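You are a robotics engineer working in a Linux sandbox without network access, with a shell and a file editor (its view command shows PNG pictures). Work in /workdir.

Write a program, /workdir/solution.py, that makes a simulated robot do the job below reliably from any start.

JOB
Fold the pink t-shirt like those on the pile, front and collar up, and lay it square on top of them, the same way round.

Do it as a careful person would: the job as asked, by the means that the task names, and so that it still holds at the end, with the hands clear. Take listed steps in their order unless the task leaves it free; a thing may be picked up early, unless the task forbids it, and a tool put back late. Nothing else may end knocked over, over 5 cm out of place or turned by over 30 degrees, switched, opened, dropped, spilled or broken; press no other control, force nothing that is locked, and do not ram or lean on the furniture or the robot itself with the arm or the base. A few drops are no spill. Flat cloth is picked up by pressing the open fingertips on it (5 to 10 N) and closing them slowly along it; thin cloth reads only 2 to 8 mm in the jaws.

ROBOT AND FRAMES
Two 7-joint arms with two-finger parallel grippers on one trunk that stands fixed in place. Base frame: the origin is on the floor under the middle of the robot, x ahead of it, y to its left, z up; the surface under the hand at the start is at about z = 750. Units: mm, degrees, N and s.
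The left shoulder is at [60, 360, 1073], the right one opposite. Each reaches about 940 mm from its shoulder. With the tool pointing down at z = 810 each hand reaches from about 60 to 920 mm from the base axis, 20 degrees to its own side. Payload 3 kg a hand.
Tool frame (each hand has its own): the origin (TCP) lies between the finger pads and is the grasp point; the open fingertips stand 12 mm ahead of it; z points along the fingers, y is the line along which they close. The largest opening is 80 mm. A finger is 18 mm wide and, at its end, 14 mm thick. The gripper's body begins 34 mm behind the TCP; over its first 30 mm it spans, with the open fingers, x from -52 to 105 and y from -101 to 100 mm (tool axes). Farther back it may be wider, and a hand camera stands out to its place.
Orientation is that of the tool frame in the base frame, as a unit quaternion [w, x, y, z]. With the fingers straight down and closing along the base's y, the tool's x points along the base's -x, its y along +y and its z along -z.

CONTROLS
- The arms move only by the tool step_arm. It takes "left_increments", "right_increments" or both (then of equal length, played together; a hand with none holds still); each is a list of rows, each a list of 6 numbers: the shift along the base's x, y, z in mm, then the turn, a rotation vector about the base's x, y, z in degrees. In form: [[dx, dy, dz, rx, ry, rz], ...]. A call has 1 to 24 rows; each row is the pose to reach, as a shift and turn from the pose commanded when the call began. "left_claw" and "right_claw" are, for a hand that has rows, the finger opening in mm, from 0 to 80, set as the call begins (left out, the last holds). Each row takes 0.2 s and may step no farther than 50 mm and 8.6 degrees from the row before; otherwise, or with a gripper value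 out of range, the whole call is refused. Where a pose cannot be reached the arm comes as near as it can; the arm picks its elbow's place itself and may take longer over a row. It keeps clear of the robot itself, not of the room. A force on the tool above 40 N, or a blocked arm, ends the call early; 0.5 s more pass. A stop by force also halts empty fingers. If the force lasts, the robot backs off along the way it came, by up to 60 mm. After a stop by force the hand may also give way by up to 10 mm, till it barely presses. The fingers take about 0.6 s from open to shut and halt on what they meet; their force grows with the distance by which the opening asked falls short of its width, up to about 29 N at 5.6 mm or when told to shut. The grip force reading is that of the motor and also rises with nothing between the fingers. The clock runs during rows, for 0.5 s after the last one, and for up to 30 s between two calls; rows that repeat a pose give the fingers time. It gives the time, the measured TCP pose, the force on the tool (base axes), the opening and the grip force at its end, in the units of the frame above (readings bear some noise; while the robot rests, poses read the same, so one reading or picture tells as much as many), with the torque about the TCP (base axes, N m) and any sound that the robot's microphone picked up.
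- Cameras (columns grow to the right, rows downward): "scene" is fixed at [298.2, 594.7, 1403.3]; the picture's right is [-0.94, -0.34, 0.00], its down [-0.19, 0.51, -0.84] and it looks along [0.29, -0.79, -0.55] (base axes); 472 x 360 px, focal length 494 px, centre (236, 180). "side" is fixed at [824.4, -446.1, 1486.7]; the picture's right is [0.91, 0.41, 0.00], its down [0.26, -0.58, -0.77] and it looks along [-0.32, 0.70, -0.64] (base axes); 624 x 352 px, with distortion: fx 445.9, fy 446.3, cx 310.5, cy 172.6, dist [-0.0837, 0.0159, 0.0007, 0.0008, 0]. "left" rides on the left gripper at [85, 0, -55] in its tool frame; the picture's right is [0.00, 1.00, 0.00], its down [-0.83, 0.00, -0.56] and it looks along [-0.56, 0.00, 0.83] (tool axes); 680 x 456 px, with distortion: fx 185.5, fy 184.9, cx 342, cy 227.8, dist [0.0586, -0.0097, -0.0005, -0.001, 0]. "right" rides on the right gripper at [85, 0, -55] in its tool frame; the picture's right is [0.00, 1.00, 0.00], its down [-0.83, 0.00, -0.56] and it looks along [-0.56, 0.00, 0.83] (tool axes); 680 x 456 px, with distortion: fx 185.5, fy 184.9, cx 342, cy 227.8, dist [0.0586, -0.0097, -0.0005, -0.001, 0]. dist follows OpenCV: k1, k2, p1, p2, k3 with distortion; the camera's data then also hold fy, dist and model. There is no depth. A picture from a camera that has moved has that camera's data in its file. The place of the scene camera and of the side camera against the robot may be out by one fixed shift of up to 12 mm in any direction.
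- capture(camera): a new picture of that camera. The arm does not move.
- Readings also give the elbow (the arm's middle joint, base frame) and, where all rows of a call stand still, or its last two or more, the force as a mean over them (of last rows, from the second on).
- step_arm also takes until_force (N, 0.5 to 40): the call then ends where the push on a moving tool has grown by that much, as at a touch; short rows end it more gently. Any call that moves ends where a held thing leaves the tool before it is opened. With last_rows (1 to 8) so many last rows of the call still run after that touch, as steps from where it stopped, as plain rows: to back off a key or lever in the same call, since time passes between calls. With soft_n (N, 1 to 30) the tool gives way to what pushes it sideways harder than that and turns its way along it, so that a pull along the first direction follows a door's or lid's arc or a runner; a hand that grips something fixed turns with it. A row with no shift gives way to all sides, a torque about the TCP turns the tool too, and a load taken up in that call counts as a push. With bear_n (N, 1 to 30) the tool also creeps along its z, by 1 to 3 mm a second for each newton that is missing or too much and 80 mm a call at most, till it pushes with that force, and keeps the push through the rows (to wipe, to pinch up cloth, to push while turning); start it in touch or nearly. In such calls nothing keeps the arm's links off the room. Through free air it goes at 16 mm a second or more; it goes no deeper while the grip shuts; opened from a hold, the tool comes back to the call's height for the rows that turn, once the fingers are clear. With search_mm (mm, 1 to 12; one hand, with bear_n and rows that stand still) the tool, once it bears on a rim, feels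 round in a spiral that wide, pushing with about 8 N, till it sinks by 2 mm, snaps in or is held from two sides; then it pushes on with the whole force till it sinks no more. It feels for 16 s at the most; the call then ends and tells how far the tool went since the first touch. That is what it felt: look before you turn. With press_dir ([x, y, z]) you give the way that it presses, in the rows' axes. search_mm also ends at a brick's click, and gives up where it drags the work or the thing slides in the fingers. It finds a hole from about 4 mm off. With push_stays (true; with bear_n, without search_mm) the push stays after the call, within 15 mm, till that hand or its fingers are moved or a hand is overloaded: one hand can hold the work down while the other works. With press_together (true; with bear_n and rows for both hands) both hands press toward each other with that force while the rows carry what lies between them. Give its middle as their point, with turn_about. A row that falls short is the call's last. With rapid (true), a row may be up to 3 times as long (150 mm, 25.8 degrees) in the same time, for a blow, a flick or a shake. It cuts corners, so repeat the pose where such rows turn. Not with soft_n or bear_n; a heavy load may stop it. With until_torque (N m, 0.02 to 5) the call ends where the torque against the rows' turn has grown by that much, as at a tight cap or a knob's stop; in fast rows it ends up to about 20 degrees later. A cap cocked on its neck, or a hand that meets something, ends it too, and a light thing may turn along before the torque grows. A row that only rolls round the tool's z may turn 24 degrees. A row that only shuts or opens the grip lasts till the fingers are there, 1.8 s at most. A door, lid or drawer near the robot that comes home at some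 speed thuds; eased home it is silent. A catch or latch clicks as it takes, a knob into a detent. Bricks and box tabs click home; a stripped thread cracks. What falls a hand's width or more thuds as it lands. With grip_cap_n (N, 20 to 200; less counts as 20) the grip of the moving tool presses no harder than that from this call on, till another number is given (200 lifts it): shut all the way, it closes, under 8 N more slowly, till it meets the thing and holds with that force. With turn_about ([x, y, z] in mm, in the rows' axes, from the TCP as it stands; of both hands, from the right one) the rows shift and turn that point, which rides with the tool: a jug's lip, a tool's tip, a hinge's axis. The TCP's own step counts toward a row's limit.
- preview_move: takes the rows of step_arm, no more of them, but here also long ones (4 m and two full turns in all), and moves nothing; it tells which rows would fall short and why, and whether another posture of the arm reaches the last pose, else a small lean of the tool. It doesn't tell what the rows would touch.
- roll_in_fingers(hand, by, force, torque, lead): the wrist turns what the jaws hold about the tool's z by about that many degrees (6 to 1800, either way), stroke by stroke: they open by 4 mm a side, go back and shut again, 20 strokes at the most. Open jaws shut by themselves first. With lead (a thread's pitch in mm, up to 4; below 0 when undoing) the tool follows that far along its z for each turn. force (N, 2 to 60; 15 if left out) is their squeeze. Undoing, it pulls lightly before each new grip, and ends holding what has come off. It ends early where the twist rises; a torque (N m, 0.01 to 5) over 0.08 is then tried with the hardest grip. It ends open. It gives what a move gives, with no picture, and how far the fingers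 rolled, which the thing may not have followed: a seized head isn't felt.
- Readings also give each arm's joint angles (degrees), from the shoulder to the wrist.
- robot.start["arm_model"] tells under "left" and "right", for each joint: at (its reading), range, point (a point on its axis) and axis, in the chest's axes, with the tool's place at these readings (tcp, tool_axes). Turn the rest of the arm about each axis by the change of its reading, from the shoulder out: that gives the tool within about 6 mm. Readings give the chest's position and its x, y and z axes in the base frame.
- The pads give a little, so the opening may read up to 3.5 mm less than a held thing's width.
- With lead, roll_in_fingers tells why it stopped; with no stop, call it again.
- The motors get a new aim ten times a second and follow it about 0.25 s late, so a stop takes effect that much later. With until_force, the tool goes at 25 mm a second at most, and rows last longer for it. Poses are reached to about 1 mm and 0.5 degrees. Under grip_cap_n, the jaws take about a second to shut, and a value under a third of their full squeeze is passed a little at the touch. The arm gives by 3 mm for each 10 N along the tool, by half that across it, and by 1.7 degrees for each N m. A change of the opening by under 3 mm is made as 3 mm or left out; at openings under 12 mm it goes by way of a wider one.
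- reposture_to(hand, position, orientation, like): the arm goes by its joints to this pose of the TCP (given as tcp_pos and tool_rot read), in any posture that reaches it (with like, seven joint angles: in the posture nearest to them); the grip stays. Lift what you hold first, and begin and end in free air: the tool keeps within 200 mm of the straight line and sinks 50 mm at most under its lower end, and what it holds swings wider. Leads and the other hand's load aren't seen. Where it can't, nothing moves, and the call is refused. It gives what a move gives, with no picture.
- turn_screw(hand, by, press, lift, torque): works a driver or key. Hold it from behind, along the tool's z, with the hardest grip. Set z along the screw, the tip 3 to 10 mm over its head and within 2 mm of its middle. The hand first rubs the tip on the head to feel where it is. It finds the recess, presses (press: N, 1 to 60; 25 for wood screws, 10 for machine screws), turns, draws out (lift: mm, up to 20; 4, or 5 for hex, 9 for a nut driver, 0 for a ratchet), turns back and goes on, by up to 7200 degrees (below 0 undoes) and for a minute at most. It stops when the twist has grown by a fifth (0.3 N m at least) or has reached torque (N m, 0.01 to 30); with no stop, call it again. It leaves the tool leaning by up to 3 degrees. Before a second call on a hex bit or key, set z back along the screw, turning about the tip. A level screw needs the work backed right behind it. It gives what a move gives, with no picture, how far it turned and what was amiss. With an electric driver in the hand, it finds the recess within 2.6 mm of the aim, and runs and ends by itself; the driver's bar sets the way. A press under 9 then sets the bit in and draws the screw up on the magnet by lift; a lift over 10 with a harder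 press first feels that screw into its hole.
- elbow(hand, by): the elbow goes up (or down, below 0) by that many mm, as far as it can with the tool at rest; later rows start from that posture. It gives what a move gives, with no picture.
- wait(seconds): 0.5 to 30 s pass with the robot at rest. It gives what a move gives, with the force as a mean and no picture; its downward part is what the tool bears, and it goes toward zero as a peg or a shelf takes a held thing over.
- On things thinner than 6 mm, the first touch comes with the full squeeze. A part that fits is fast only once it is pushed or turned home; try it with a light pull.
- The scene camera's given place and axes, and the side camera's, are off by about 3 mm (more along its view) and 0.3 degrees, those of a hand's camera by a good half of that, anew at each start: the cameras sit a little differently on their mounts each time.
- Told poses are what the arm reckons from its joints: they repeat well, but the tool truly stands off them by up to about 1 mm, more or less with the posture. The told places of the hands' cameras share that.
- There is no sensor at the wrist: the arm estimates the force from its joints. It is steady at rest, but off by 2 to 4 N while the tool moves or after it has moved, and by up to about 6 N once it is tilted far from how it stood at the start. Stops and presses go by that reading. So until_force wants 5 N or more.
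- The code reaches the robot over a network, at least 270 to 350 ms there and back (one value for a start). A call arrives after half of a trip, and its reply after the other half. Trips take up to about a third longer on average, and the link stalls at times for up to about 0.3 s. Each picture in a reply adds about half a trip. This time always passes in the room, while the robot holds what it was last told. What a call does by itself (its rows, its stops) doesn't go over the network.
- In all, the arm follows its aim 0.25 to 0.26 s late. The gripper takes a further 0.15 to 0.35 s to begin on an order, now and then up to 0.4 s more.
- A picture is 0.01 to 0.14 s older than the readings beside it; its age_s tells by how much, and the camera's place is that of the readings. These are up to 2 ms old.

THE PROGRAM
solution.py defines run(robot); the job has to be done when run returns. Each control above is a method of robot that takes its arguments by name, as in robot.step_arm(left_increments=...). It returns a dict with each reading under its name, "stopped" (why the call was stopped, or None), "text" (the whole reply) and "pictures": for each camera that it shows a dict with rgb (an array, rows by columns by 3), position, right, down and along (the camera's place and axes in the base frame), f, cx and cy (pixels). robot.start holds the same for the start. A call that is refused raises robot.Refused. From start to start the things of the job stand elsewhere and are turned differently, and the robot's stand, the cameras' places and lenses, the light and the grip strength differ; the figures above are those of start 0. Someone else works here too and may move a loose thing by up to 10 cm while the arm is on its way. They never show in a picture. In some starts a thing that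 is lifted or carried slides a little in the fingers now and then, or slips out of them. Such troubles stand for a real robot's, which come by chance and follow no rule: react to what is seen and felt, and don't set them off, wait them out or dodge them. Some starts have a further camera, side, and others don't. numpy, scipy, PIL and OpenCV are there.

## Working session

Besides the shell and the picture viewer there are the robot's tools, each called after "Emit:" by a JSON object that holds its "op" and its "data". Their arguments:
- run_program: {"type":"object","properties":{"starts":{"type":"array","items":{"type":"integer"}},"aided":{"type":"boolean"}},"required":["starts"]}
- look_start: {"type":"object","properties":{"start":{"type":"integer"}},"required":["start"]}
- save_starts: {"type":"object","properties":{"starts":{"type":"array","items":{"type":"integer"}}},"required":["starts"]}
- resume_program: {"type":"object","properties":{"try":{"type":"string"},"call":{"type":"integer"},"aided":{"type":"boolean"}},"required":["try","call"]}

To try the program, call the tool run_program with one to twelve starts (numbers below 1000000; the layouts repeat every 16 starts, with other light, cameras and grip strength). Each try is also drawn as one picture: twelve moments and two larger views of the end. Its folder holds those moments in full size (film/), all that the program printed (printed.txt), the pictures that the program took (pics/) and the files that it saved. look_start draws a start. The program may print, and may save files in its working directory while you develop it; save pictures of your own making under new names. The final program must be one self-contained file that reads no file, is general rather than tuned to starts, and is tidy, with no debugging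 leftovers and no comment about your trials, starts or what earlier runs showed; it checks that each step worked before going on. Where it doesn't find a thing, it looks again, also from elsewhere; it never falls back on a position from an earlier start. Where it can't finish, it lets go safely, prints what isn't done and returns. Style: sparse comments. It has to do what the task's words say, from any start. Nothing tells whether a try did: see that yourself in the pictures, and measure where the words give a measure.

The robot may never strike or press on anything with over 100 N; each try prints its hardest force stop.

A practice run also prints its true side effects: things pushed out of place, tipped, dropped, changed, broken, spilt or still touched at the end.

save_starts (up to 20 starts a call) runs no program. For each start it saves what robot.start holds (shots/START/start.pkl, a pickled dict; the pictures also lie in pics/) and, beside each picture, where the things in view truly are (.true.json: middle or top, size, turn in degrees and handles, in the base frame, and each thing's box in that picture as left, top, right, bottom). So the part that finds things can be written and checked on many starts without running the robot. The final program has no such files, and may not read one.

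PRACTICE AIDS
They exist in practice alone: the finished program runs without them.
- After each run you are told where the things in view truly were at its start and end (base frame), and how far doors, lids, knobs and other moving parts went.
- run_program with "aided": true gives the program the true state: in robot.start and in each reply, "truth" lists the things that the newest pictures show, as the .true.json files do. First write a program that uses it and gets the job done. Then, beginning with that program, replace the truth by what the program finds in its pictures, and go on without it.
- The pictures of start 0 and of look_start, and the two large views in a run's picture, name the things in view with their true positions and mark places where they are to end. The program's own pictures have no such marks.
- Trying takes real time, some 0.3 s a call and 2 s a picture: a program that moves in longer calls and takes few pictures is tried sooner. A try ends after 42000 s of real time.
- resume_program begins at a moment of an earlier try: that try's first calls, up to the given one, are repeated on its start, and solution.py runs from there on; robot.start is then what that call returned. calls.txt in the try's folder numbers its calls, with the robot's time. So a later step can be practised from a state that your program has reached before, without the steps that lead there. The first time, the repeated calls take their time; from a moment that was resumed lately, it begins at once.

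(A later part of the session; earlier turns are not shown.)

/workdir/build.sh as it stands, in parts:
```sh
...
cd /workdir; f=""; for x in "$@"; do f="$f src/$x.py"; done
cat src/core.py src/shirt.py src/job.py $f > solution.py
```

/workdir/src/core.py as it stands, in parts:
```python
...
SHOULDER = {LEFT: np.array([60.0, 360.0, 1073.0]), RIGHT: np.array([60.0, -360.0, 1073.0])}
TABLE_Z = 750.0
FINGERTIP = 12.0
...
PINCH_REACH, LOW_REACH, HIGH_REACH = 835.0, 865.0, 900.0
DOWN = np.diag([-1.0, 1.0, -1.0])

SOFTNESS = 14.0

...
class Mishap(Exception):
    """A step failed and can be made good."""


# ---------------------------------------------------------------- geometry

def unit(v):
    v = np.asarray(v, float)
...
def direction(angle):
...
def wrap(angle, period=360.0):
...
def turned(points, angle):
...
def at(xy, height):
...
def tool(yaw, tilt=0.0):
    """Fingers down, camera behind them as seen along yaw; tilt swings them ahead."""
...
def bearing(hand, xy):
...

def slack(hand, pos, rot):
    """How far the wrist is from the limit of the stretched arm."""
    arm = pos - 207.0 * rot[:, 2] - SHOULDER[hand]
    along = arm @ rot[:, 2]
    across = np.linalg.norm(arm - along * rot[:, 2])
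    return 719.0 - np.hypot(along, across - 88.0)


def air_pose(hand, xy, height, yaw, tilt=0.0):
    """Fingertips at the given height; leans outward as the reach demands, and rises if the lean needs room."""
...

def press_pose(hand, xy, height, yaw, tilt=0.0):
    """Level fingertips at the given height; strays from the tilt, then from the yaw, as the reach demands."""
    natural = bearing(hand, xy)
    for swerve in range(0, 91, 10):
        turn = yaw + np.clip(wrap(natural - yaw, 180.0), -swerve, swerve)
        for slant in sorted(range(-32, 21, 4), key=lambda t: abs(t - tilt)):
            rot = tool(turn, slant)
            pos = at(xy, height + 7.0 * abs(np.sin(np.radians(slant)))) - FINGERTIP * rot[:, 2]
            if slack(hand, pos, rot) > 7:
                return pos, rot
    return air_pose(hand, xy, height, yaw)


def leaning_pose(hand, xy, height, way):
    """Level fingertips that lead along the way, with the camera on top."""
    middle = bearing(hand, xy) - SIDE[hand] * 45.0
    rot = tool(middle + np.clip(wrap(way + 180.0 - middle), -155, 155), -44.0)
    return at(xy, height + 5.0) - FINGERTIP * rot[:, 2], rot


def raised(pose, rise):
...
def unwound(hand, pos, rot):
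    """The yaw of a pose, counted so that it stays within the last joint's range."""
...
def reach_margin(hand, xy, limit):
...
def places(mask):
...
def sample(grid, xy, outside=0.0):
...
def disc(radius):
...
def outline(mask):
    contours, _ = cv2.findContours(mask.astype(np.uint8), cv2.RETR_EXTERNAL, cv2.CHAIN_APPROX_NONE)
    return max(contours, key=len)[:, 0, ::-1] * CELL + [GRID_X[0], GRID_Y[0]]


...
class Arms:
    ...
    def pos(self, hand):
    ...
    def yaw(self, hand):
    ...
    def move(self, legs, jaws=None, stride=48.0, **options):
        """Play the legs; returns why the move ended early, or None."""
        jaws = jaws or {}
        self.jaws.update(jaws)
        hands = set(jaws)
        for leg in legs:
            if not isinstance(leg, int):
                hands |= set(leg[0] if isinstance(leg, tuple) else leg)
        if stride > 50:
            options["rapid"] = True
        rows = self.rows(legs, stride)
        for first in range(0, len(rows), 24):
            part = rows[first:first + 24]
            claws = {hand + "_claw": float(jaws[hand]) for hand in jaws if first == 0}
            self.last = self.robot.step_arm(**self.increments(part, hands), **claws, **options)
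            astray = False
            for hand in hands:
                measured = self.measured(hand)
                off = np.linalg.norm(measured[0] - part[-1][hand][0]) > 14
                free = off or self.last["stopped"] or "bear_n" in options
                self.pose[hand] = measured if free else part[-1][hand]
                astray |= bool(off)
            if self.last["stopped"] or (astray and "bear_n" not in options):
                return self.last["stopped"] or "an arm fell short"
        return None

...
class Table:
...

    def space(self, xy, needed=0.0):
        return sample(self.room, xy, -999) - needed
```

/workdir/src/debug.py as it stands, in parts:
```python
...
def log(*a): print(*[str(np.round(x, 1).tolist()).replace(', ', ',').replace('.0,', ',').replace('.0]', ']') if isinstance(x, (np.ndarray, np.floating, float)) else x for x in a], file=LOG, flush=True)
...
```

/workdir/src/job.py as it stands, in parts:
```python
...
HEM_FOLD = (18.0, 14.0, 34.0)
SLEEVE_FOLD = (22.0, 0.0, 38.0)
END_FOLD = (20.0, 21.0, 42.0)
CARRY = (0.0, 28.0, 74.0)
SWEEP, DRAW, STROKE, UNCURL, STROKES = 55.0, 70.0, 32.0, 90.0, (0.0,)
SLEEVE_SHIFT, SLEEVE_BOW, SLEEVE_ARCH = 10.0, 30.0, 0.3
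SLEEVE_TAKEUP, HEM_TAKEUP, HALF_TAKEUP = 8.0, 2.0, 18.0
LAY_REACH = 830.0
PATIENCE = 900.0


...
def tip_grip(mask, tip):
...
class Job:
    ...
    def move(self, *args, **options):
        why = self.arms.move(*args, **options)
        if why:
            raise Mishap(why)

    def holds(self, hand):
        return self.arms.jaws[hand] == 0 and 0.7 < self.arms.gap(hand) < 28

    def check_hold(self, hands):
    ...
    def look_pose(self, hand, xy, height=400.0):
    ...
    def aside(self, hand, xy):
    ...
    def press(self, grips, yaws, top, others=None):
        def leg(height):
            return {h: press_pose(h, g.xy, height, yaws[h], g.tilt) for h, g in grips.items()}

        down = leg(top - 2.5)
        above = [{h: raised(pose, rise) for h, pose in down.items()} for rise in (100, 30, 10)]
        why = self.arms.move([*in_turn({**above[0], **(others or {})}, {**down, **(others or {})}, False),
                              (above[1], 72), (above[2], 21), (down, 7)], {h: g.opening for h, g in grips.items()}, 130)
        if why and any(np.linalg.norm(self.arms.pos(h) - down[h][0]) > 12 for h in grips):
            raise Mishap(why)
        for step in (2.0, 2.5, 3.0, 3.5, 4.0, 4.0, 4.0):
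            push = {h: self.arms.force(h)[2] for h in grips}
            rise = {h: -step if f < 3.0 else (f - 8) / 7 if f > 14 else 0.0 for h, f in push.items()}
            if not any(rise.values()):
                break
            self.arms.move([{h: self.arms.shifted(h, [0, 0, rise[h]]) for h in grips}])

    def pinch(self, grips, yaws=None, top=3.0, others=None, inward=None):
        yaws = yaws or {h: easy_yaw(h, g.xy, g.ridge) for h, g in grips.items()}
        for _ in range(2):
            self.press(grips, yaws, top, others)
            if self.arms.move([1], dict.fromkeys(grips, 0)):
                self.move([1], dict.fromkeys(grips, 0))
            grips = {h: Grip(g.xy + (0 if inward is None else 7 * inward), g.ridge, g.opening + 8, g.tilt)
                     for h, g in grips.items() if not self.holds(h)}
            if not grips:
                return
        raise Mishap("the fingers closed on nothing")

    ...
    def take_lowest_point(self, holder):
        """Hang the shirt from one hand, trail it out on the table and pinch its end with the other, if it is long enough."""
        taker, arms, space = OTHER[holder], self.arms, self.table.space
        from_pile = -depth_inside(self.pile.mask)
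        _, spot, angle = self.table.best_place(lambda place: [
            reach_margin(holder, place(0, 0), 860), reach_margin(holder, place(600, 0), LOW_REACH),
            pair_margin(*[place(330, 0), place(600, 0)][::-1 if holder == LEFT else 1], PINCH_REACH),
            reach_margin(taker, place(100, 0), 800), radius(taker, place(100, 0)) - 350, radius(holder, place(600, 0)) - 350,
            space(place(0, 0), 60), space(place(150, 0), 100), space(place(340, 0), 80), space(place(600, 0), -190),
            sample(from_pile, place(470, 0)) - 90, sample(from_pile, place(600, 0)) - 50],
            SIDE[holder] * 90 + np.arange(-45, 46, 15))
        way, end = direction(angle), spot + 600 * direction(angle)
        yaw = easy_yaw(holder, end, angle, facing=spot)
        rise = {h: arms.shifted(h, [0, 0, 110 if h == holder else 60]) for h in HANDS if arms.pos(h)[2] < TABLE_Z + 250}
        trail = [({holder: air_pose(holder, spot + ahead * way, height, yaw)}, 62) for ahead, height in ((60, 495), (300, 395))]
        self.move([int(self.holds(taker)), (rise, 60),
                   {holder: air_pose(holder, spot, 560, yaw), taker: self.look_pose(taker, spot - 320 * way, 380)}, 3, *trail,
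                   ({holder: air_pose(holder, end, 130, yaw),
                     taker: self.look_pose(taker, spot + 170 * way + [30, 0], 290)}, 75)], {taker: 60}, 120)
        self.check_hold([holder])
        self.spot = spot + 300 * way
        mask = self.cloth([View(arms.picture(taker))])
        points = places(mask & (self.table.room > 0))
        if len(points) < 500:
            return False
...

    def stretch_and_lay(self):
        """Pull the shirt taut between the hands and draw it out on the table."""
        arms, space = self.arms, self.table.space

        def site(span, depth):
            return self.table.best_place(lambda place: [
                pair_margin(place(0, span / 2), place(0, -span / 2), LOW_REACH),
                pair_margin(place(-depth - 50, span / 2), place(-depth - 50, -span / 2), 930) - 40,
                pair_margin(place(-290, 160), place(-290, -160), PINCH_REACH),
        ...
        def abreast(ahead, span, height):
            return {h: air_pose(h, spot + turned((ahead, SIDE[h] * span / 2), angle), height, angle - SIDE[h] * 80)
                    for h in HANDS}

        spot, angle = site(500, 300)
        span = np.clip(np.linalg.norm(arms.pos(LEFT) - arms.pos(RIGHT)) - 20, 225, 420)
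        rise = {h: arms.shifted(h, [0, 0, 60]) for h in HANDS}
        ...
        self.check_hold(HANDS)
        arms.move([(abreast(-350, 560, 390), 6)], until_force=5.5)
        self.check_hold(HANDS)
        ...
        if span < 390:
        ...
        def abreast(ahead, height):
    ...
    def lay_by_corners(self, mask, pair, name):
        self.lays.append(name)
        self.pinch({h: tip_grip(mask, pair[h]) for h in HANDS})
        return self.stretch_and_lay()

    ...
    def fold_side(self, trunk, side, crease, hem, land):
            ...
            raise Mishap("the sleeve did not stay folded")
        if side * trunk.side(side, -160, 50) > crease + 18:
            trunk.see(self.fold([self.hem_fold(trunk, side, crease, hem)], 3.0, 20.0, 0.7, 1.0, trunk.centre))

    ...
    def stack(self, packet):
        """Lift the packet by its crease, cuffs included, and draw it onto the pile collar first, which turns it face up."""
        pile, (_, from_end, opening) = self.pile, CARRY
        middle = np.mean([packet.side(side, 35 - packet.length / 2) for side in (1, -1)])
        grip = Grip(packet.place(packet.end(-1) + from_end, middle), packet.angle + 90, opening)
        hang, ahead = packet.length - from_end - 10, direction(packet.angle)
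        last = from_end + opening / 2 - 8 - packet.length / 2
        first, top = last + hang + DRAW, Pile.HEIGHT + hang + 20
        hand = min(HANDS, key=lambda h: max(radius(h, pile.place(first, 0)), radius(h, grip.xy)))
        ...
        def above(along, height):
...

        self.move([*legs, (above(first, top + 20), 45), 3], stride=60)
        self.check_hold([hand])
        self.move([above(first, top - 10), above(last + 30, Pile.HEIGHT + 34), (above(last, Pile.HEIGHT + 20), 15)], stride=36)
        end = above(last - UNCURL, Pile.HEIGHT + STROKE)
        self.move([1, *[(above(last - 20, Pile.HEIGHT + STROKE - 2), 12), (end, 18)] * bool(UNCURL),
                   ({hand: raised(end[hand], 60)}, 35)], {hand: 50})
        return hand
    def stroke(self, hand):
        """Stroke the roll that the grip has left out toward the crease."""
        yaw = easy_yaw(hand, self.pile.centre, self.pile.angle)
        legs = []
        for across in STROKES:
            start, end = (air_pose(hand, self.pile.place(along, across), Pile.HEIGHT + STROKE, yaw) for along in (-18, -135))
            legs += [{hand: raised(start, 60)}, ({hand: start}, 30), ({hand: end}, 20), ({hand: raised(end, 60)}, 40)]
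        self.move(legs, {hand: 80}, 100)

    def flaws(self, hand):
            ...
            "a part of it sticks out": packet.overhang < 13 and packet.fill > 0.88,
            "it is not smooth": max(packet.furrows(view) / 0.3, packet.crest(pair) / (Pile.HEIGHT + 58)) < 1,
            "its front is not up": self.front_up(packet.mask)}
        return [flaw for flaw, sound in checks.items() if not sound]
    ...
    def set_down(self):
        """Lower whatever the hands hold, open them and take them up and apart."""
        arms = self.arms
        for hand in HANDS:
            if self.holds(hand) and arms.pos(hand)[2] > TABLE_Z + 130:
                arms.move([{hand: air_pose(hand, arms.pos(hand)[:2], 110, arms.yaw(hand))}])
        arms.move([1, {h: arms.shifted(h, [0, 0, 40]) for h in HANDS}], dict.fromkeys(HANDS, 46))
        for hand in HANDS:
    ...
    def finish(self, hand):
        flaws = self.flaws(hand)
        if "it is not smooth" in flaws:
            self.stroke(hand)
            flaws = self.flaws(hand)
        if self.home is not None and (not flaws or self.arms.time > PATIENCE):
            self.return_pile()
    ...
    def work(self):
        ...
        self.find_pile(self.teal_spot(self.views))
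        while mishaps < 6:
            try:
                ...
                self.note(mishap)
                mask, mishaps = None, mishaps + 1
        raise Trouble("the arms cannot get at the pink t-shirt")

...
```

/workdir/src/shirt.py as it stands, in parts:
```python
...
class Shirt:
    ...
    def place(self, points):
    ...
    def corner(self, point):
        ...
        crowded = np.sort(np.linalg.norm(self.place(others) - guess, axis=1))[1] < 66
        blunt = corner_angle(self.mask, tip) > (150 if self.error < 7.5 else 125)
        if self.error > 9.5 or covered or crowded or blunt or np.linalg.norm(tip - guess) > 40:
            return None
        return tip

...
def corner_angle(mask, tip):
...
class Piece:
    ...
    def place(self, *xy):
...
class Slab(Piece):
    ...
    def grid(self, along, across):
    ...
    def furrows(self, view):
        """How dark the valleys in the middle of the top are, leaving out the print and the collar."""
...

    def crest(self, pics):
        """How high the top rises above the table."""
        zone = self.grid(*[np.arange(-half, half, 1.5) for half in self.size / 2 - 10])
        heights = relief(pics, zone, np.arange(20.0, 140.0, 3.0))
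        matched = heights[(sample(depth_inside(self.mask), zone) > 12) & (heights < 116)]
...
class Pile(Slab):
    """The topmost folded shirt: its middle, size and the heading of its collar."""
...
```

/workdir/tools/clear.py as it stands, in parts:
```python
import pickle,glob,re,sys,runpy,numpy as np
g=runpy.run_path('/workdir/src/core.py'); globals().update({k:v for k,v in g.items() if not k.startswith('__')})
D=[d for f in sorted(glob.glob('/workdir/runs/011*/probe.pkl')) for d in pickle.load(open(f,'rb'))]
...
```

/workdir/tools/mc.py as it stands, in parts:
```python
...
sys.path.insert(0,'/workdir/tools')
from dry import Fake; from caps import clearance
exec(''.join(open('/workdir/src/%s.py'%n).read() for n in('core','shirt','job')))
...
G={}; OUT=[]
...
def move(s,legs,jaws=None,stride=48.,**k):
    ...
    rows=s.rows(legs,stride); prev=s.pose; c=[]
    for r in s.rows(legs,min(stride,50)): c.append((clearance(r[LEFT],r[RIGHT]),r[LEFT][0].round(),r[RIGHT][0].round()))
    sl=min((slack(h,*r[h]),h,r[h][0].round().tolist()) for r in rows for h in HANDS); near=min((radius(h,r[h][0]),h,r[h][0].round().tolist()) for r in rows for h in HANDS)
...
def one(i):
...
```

View /workdir/runs/021_start168/film.png

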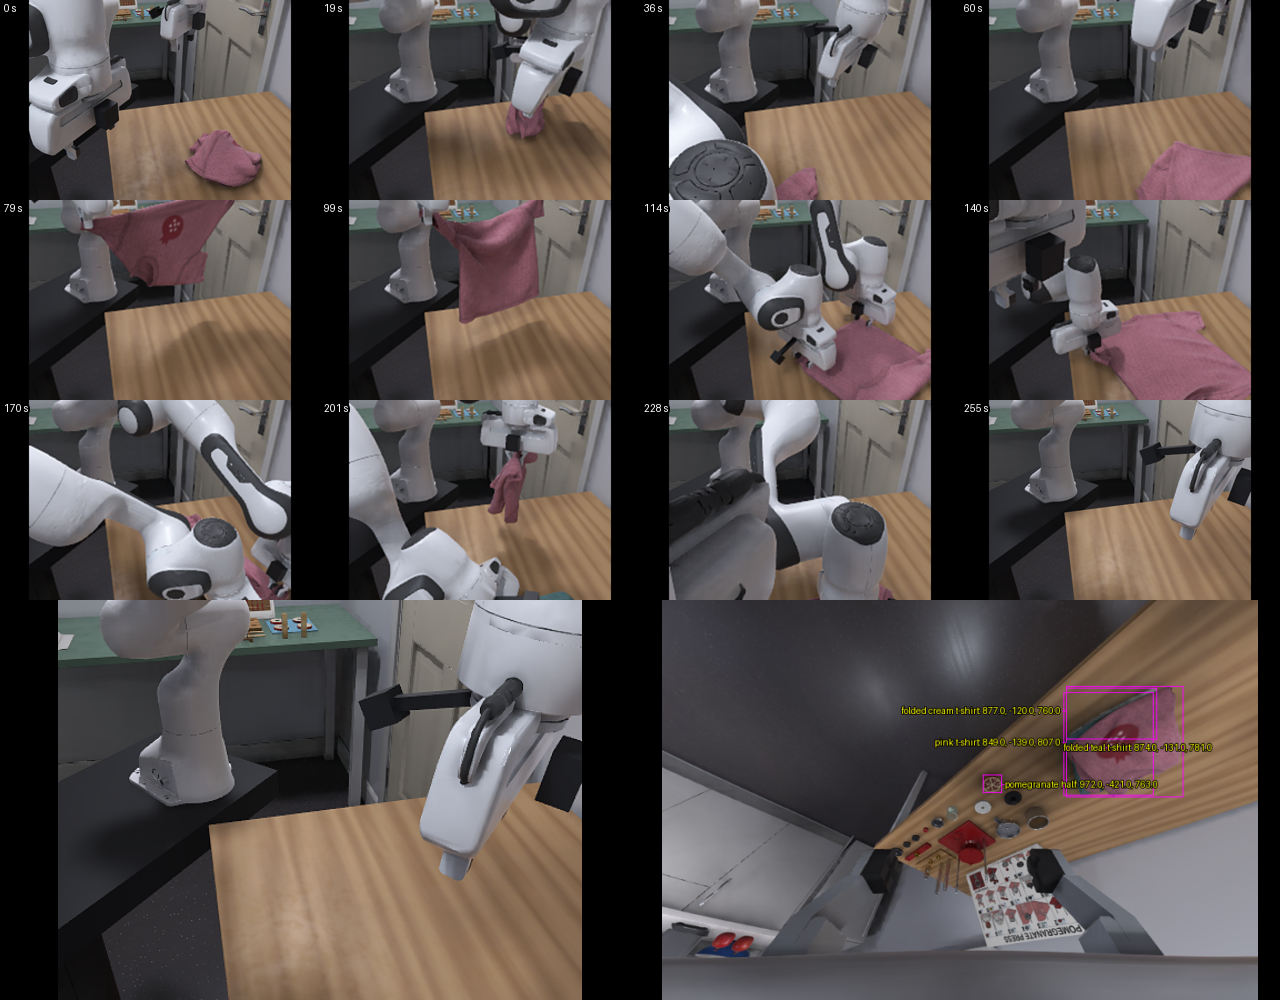

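```bash
cd /workdir; python - <<'E'
import re
def sub(path, pairs):
    s=open(path).read()
    for a,b in pairs:
        assert s.count(a)==1,(path,a,s.count(a)); s=s.replace(a,b)
    open(path,'w').write(s)
sub('src/core.py',[
('''    """A step failed and can be made good."""
''','''    """A step failed and can be made good."""


class Blocked(Mishap):
    """An arm could not go where it was sent."""
'''),
('''DOWN = np.diag([-1.0, 1.0, -1.0])

SOFTNESS''','''UPPER_ARM, FOREARM, WRIST, GRIPPER = 326.6, 392.8, 88.0, 207.0
DOWN = np.diag([-1.0, 1.0, -1.0])
SOFTNESS'''),
('''    arm = pos - 207.0 * rot[:, 2] - SHOULDER[hand]
    along = arm @ rot[:, 2]
    across = np.linalg.norm(arm - along * rot[:, 2])
    return 719.0 - np.hypot(along, across - 88.0)
''','''    return UPPER_ARM + FOREARM - np.linalg.norm(wrist(hand, pos, rot) - SHOULDER[hand])


def bulk(hand, pos, rot):
    """The middles and radii of balls that fill the forearm and the gripper."""
    x, y, z = rot.T
    joint, flange, palm = wrist(hand, pos, rot), pos - GRIPPER * z, pos - 65.0 * z
    span, ahead = np.linalg.norm(joint - SHOULDER[hand]), unit(joint - SHOULDER[hand])
    along = (UPPER_ARM ** 2 - FOREARM ** 2 + span ** 2) / (2 * span)
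    elbow = SHOULDER[hand] + along * ahead + np.sqrt(max(UPPER_ARM ** 2 - along ** 2, 0)) * unit([0, 0, 1] - ahead[2] * ahead)
    rods = [(elbow, joint, 62), (joint, flange, 62), (flange - 55 * z, pos - 110 * z, 54),
            (palm - 68 * y, palm + 68 * y, 34), (palm, palm + 85 * x, 26), (palm, pos, 22)]
    return np.vstack([np.linspace(a, b, 8) for a, b, _ in rods]), np.repeat([size for _, _, size in rods], 8)


def clearance(poses):
    (left, left_size), (right, right_size) = (bulk(hand, *poses[hand]) for hand in HANDS)
    return (np.linalg.norm(left[:, None] - right, axis=2) - left_size[:, None] - right_size).min()
'''),
('''def slack(hand''','''def wrist(hand, pos, rot):
    flange = pos - GRIPPER * rot[:, 2]
    arm = flange - SHOULDER[hand]
    return flange - WRIST * unit(arm - (arm @ rot[:, 2]) * rot[:, 2])


def slack(hand'''),
('''    return max(contours, key=len)''','''    if not contours:
        raise Mishap("nothing is in view")
    return max(contours, key=len)'''),
('''        jaws = jaws or {}
        self.jaws.update(jaws)
''','''        rows, jaws = self.rows(legs, stride), jaws or {}
        if min(map(clearance, rows)) < min(5.0, clearance(self.pose) - 5.0):
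            return "the arms would meet"
        self.jaws.update(jaws)
'''),
('''            options["rapid"] = True
        rows = self.rows(legs, stride)
''','''            options["rapid"] = True
'''),
('''    def space(self, xy, needed=0.0):
        return sample(self.room, xy, -999) - needed''','''    def space(self, xy, needed=0.0):
        return sample(self.room, xy, -999) - needed

    def roomy_place(self, xy):
        """The nearest place where a heap of cloth can lie."""
        points = places(self.room > min(130.0, 0.6 * self.room.max()))
        return points[np.argmin(np.linalg.norm(points - xy, axis=1))]'''),
])
sub('src/shirt.py',[
('''        blunt = corner_angle(self.mask, tip) > (150 if self.error < 7.5 else 125)
        if self.error > 9.5 or covered or crowded or blunt or np.linalg.norm(tip - guess) > 40:
            return None
        return tip''','''        angle = corner_angle(self.mask, tip)
        blunt = angle > (150 if self.error < 7.5 else 125)
        astray = np.linalg.norm(tip - guess) > (55 if angle < 85 and self.error < 6 else 40)
        return None if self.error > 9.5 or covered or crowded or blunt or astray else tip'''),
('''    def crest(self, pics):
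        """How high the top rises above the table."""
        zone = self.grid(*[np.arange(-half, half, 1.5) for half in self.size / 2 - 10])
''','''    def collar_offset(self, view):
        """How far to the side of the middle the arc of the collar lies."""
        shade = cv2.GaussianBlur(np.log(view.rgb[..., 0] + 4.0), (0, 0), 0.6)
        seams = cv2.morphologyEx(shade, cv2.MORPH_BLACKHAT, disc(6)).clip(max=0.2)
        depth, middle, bend, across = np.meshgrid(np.arange(38.0, 92.0, 1.5), np.arange(-54.0, 55.0, 2.0),
                                                  np.arange(0.007, 0.022, 0.002), np.linspace(-42, 42, 29))
        arcs = np.stack([self.length / 2 - depth + bend * across ** 2, middle + across], -1)
        return middle[..., 0].flat[np.argmax(sample(seams, self.centre + turned(arcs, self.angle)).mean(axis=-1))]

    def crest(self, pics):
        """How high the thick part, from the crease to the chest, rises above the table."""
        along, across = self.size / 2 - 10
        zone = self.grid(np.arange(-along, 25.0, 1.5), np.arange(-across, across, 1.5))
'''),
])
sub('src/job.py',[
('''CARRY = (0.0, 28.0, 74.0)
SWEEP, DRAW, STROKE, UNCURL, STROKES = 55.0, 70.0, 32.0, 90.0, (0.0,)
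SLEEVE_SHIFT, SLEEVE_BOW, SLEEVE_ARCH = 10.0, 30.0, 0.3
SLEEVE_TAKEUP, HEM_TAKEUP, HALF_TAKEUP = 8.0, 2.0, 18.0
LAY_REACH = 830.0
PATIENCE = 900.0
''','''SWEEP, DRAW, STROKE, UNCURL = 55.0, 70.0, 32.0, 90.0
SLEEVE_SHIFT, SLEEVE_BOW, SLEEVE_ARCH = 15.0, 15.0, 0.25
SLEEVE_TAKEUP, HEM_TAKEUP, HALF_TAKEUP = 9.0, 11.0, 18.0
COLLAR_TO_CUFFS = 140.0
LAY_REACH = 830.0
PATIENCE = 700.0
'''),
('''SLEEVE_FOLD = (22.0, 0.0, 38.0)
''','''SLEEVE_FOLD = (22.0, 0.0, 38.0)
'''),
('''        if why:
            raise Mishap(why)

    def holds''','''        if why:
            raise Mishap(why) if "held thing" in why else Blocked(why)

    def holds'''),
('''> 12 for h in grips):
            raise Mishap(why)''','''> 12 for h in grips):
            raise Blocked(why)'''),
('''g.ridge, g.opening + 8, g.tilt)''','''g.ridge, min(g.opening + 8, 80.0), g.tilt)'''),
('''reach_margin(holder, place(0, 0), 860)''','''reach_margin(holder, place(0, 0), 880)'''),
('''space(place(600, 0), -190)''','''space(place(600, 0), -25)'''),
('''                   {holder: air_pose(holder, spot, 560, yaw), taker: self.look_pose(taker, spot - 320 * way, 380)}, 3, *trail,''',
 '''                   {holder: air_pose(holder, spot, 560, yaw), **self.aside(taker, spot)}, 3, *trail,'''),
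('''    def stretch_and_lay(self):''','''    def stretch_and_lay(self, widest=552.0):'''),
('''abreast(-350, 560, 390)''','''abreast(-350, widest, 390)'''),
('''        self.pinch({h: tip_grip(mask, pair[h]) for h in HANDS})
        return self.stretch_and_lay()''','''        self.pinch({h: tip_grip(mask, pair[h]) for h in HANDS})
        return self.stretch_and_lay(500.0 if name == "sleeves" else 552.0)'''),
('''> crease + 18:''','''> crease + 21:'''),
('''        pile, (_, from_end, opening) = self.pile, CARRY
''','''        pile, depth = self.pile, np.clip(packet.length - COLLAR_TO_CUFFS, 62.0, 78.0)
        opening = min(depth + 9, 80.0)
'''),
('''packet.end(-1) + from_end, middle)''','''packet.end(-1) + depth - opening / 2, middle)'''),
('''        hang, ahead = packet.length - from_end - 10, direction(packet.angle)
        last = from_end + opening / 2 - 8 - packet.length / 2
''','''        hang, ahead = packet.length - depth + 27, direction(packet.angle)
        last = depth - 4 - packet.length / 2
'''),
('''(above(first, top + 20), 45), 3], stride=60)
        self.check_hold([hand])
        self.move([above(first, top - 10),''','''(above(first, top + 20), 40), 1], stride=60)
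        self.check_hold([hand])
        self.move([7, above(first, top - 10),'''),
('''        self.move([1, *[(above(last - 20, Pile.HEIGHT + STROKE - 2), 12), (end, 18)] * bool(UNCURL),
                   ({hand: raised(end[hand], 60)}, 35)], {hand: 50})''','''        self.move([1, (above(last - 20, Pile.HEIGHT + STROKE - 2), 12), (end, 18), ({hand: raised(end[hand], 60)}, 35)], {hand: 50})'''),
('''        legs = []
        for across in STROKES:
            start, end = (air_pose(hand, self.pile.place(along, across), Pile.HEIGHT + STROKE, yaw) for along in (-18, -135))
            legs += [{hand: raised(start, 60)}, ({hand: start}, 30), ({hand: end}, 20), ({hand: raised(end, 60)}, 40)]
        self.move(legs, {hand: 80}, 100)''','''        start, end = (air_pose(hand, self.pile.place(along, 0), Pile.HEIGHT + STROKE, yaw) for along in (-14, -135))
        self.move([{hand: raised(start, 60)}, ({hand: start}, 30), ({hand: end}, 20), ({hand: raised(end, 60)}, 40)], {hand: 80}, 100)'''),
('''            "it is not smooth": max(packet.furrows(view) / 0.3, packet.crest(pair) / (Pile.HEIGHT + 58)) < 1,
''','''            "it is not smooth": packet.furrows(view) < 0.22 and packet.crest(pair) < Pile.HEIGHT + 48,
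            "its collar is not in the middle": abs(packet.collar_offset(view)) < 23,
'''),
('''        """Lower whatever the hands hold, open them and take them up and apart."""
        arms = self.arms
        for hand in HANDS:
            if self.holds(hand) and arms.pos(hand)[2] > TABLE_Z + 130:
                arms.move([{hand: air_pose(hand, arms.pos(hand)[:2], 110, arms.yaw(hand))}])
''','''        """Lower whatever the hands hold onto the free table, open them and take them up and apart."""
        arms = self.arms
        for hand in filter(self.holds, HANDS):
            xy, height = self.table.roomy_place(arms.pos(hand)[:2]), arms.pos(hand)[2] - TABLE_Z
            arms.move([{hand: air_pose(hand, xy, level, arms.yaw(hand))} for level in (height, min(height, 110))])
'''),
('''        flaws = self.flaws(hand)
        if "it is not smooth" in flaws:
            self.stroke(hand)
            flaws = self.flaws(hand)
''','''        self.stroke(hand)
        flaws = self.flaws(hand)
'''),
('''        while mishaps < 6:''','''        while mishaps < 8:'''),
('''mishaps + 1
''','''mishaps + 1 + isinstance(mishap, Blocked)
'''),
])
E
sed -i 's/^from dry import Fake; from caps import clearance/from dry import Fake/; s/c.append((clearance(r\[LEFT\],r\[RIGHT\])/c.append((clearance(r)/' tools/mc.py; time OMP_NUM_THREADS=1 python tools/mc.py 1
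```

```text
143:29/15 !! the arms would meet
draw_pile<stack                        n 12 clear [201. 219. 249.] 148:92/4 [ 524.  434. 1009.] [691. 101. 896.] slack 16  near 445 
fold<fold_half                         n 33 clear [62. 76. 95.] 157:28/13 [777.   7. 781.] [ 818. -126.  780.] slack 11  near 427 
fold<fold_sides                        n 68 clear [115. 128. 173.] 149:82/5 [ 557.  141. 1162.] [596. -30. 790.] slack 14  near 410 
lay_by_hem<spread                      n 86 clear [ 12.  58. 110.] 148:77/4 [ 464.  598. 1137.] [ 302.  365. 1137.] slack 12  near 294 
look<let_go                            n404 clear [ 75.  96. 151.] 148:84/4 [515. 509. 840.] [379. 274. 840.] slack 12  near 395 
pick_up<mapstar                        n 33 clear [132. 142. 150.] 139:40/11 [ 388. -281. 1162.] [ 426. -662.  838.] slack 12  near 428 
pinch<fold                             n101 clear [43. 95. 96.] 157:28/13 [781.   8. 767.] [ 821. -124.  766.] slack 7  near 399 
pinch<lay_by_corners                   n 63 clear [ 52.  86. 222.] 151:24/7 [ 603. -268.  764.] [ 813. -440.  762.] slack 7  near 493 
pinch<lay_by_hem                       n 43 clear [106. 120. 138.] 148:84/4 [844. 312. 762.] [691.  92. 762.] slack 7  near 453 
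pinch<pick_up                          n197 clear [133. 167. 260.] 139:40/11 [ 388. -281. 1162.] [ 426. -662.  814.] slack 10  near 300 
pinch<stack                            n 33 clear [280. 280. 280.] 128:41/0 [ 504.  376. 1162.] [542.  -4. 770.] slack 70  near 444 
pinch<take_lowest_point                n324 clear [ 93. 142. 180.] 138:102/10 [ 576. -213.  762.] [ 794. -394.  892.] slack 7  near 380 
press<pinch                            n762 clear [ -3.  95. 149.] 143:29/15 [778. -31. 867.] [ 833. -154.  867.] slack 7  near 300 
push_pile<mapstar                      n  6 clear [234. 236. 243.] 148:92/4 [ 771.  153. 1092.] [ 726. -273. 1162.] slack 7  near 585 
stack<mapstar                          n102 clear [149. 195. 252.] 152:48/8 [638. -68. 894.] [ 689. -354. 1162.] slack 12  near 356 
stretch_and_lay<lay_by_corners         n189 clear [ 46.  93. 199.] 151:24/7 [ 603. -268.  824.] [ 813. -440.  822.] slack 12  near 361 
stretch_and_lay<open_out               n591 clear [ 62. 117. 162.] 148:84/4 [ 519.  511. 1177.] [ 379.  269. 1177.] slack 12  near 362 
stroke<mapstar                         n 33 clear [146. 146. 574.] 148:92/4 [654.  46. 894.] [ 708. -235. 1162.] slack 29  near 350 
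take_lowest_point<open_out             n324 clear [ 75. 125. 141.] 130:40/2 [ 598. -228.  873.] [ 814. -414.  952.] slack 7  near 300 
view_from_above<find_pile              n 36 clear [194. 195. 197.] 148:92/4 [ 524.  434. 1009.] [690.  98. 911.] slack 13  near 445 
view_from_above<mapstar                n 36 clear [147. 149. 552.] 148:92/4 [661.  52. 906.] [ 708. -235. 1162.] slack 12  near 411 
real	0m57.618s
user	1m48.549s
sys	0m2.464s
```

```bash
cd /workdir; cat > /tmp/one.py <<'E'
import sys; sys.argv=['x']
exec(open('/workdir/tools/mc.py').read().split("if __name__")[0])
old=Job.press
def press(s,grips,yaws,top,others=None):
    if len(grips)==2 and G['cr']:
        P={h:press_pose(h,g.xy,top-2.5,yaws[h],g.tilt) for h,g in grips.items()}
        (a,ra),(b,rb)=(bulk(h,*P[h]) for h in HANDS); D=np.linalg.norm(a[:,None]-b,axis=2)-ra[:,None]-rb; i=np.unravel_index(D.argmin(),D.shape)
        print(G['id'],'cl %d'%D.min(),[int(k//8) for k in i],[(g.xy.round().tolist(),round(yaws[h]),round(unwound(h,*P[h])),P[h][1][:2,2].round(2).tolist()) for h,g in grips.items()])
        raise Mishap('')
    return old(s,grips,yaws,top,others)
Job.press=press
for i,r in enumerate(R):
    if r['nxt'].endswith('fold') and r['start']%16 in (15,13,1,5,9,4): one(i)
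E
python /tmp/one.py | grep -v '!!'
```

```text
129:56/1 cl 95 [2, 2] [([795.0, -70.0], 91, 91, [-0.0, 0.28]), ([793.0, 66.0], -89, -89, [0.0, -0.28])]
133:30/5 cl 95 [2, 2] [([762.0, -228.0], 113, 113, [-0.11, 0.25]), ([708.0, -103.0], -67, -67, [0.11, -0.25])]
137:49/9 cl 95 [2, 2] [([787.0, -172.0], 113, 113, [-0.11, 0.25]), ([733.0, -47.0], -67, -67, [0.11, -0.25])]
141:36/13 cl 95 [2, 2] [([821.0, -120.0], 105, 95, [-0.03, 0.27]), ([785.0, 11.0], -75, -75, [0.07, -0.27])]
143:29/15 cl -2 [1, 2] [([834.0, -158.0], 114, 114, [0.14, -0.31]), ([779.0, -34.0], -66, -66, [0.11, -0.25])]
145:68/1 cl 95 [2, 2] [([495.0, 76.0], -92, -92, [-0.01, -0.28]), ([491.0, -60.0], 88, 88, [0.01, 0.28])]
148:92/4 cl 81 [0, 1] [([521.0, 417.0], -122, -122, [-0.15, -0.23]), ([449.0, 302.0], 58, 58, [0.15, 0.23])]
149:82/5 cl 90 [1, 0] [([420.0, -277.0], -64, -64, [0.12, -0.25]), ([479.0, -400.0], 116, 116, [-0.12, 0.25])]
153:107/9 cl 95 [2, 2] [([439.0, -229.0], -66, -66, [0.11, -0.25]), ([494.0, -354.0], 114, 114, [-0.11, 0.25])]
157:28/13 cl 42 [1, 1] [([822.0, -125.0], 107, 117, [0.06, -0.12]), ([782.0, 5.0], -73, -73, [0.08, -0.26])]
159:45/15 cl 53 [2, 2] [([826.0, -154.0], 114, 114, [0.03, -0.06]), ([771.0, -30.0], -66, -66, [0.11, -0.25])]
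161:75/1 cl 95 [2, 2] [([799.0, -66.0], 90, 90, [0.0, 0.28]), ([799.0, 70.0], -90, -90, [0.0, -0.28])]
165:39/5 cl 95 [2, 2] [([758.0, -223.0], 114, 114, [-0.11, 0.25]), ([701.0, -99.0], -66, -66, [0.11, -0.25])]
169:57/9 cl 95 [2, 2] [([783.0, -170.0], 113, 113, [-0.11, 0.25]), ([729.0, -44.0], -67, -67, [0.11, -0.25])]
173:49/13 cl 95 [2, 2] [([800.0, -126.0], 106, 106, [-0.07, 0.27]), ([763.0, 5.0], -74, -74, [0.07, -0.27])]
175:38/15 cl 87 [2, 2] [([815.0, -161.0], 114, 114, [-0.08, 0.19]), ([759.0, -36.0], -66, -66, [0.11, -0.25])]
```

```bash
cd /workdir; python - <<'E'
p='src/core.py'; s=open(p).read()
a=s.index('def press_pose'); b=s.index('def leaning_pose')
s=s[:a]+'''def press_pose(hand, xy, height, yaw, tilt=0.0):
    """Level fingertips at the given height; strays from the tilt and the yaw as the reach demands."""
    def deviation(option):
        return option[0] + (1.5 if tilt else 0.1) * abs(option[1] - tilt)

    for swerve, slant in sorted(itertools.product(range(0, 91, 10), range(-32, 21, 4)), key=deviation):
        rot = tool(yaw + np.clip(wrap(bearing(hand, xy) - yaw, 180.0), -swerve, swerve), slant)
        pos = at(xy, height + 7.0 * abs(np.sin(np.radians(slant)))) - FINGERTIP * rot[:, 2]
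        if slack(hand, pos, rot) > 7:
            return pos, rot
    return air_pose(hand, xy, height, yaw)


'''+s[b:]
s=s.replace('min(5.0, clearance(self.pose) - 5.0)','min(0.0, clearance(self.pose) - 5.0)')
open(p,'w').write(s)
E
python /tmp/one.py | grep -v '!!' | grep -E "/1[35] "; OMP_NUM_THREADS=1 python tools/mc.py 1 | cut -c1-150 | grep -E "!!|fold|press|lowest"
```

```text
141:36/13 cl 95 [2, 2] [([821.0, -120.0], 105, 95, [-0.03, 0.27]), ([785.0, 11.0], -75, -75, [0.07, -0.27])]
143:29/15 cl 42 [1, 1] [([834.0, -158.0], 114, 124, [0.08, -0.12]), ([779.0, -34.0], -66, -66, [0.11, -0.25])]
157:28/13 cl 42 [1, 1] [([822.0, -125.0], 107, 117, [0.06, -0.12]), ([782.0, 5.0], -73, -73, [0.08, -0.26])]
159:45/15 cl 53 [2, 2] [([826.0, -154.0], 114, 114, [0.03, -0.06]), ([771.0, -30.0], -66, -66, [0.11, -0.25])]
173:49/13 cl 95 [2, 2] [([800.0, -126.0], 106, 106, [-0.07, 0.27]), ([763.0, 5.0], -74, -74, [0.07, -0.27])]
175:38/15 cl 87 [2, 2] [([815.0, -161.0], 114, 114, [-0.08, 0.19]), ([759.0, -36.0], -66, -66, [0.11, -0.25])]
fold<fold_half                         n 34 clear [61. 66. 95.] 143:29/15 [774. -32. 781.] [ 830. -160.  780.] slack 11  near 427 
fold<fold_sides                        n 68 clear [115. 128. 173.] 149:82/5 [ 557.  141. 1162.] [596. -30. 790.] slack 14  near 410 
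pinch<fold                             n102 clear [42. 91. 96.] 143:29/15 [778. -31. 767.] [ 833. -157.  766.] slack 7  near 399 
pinch<take_lowest_point                n326 clear [ 93. 142. 181.] 138:102/10 [ 576. -213.  762.] [ 794. -394.  892.] slack 7  near 380 
press<pinch                            n766 clear [ 42.  95. 149.] 143:29/15 [778. -31. 867.] [ 833. -157.  866.] slack 7  near 300 
take_lowest_point<open_out             n326 clear [ 75. 125. 141.] 130:40/2 [ 598. -228.  873.] [ 814. -414.  952.] slack 7  near 300 
```

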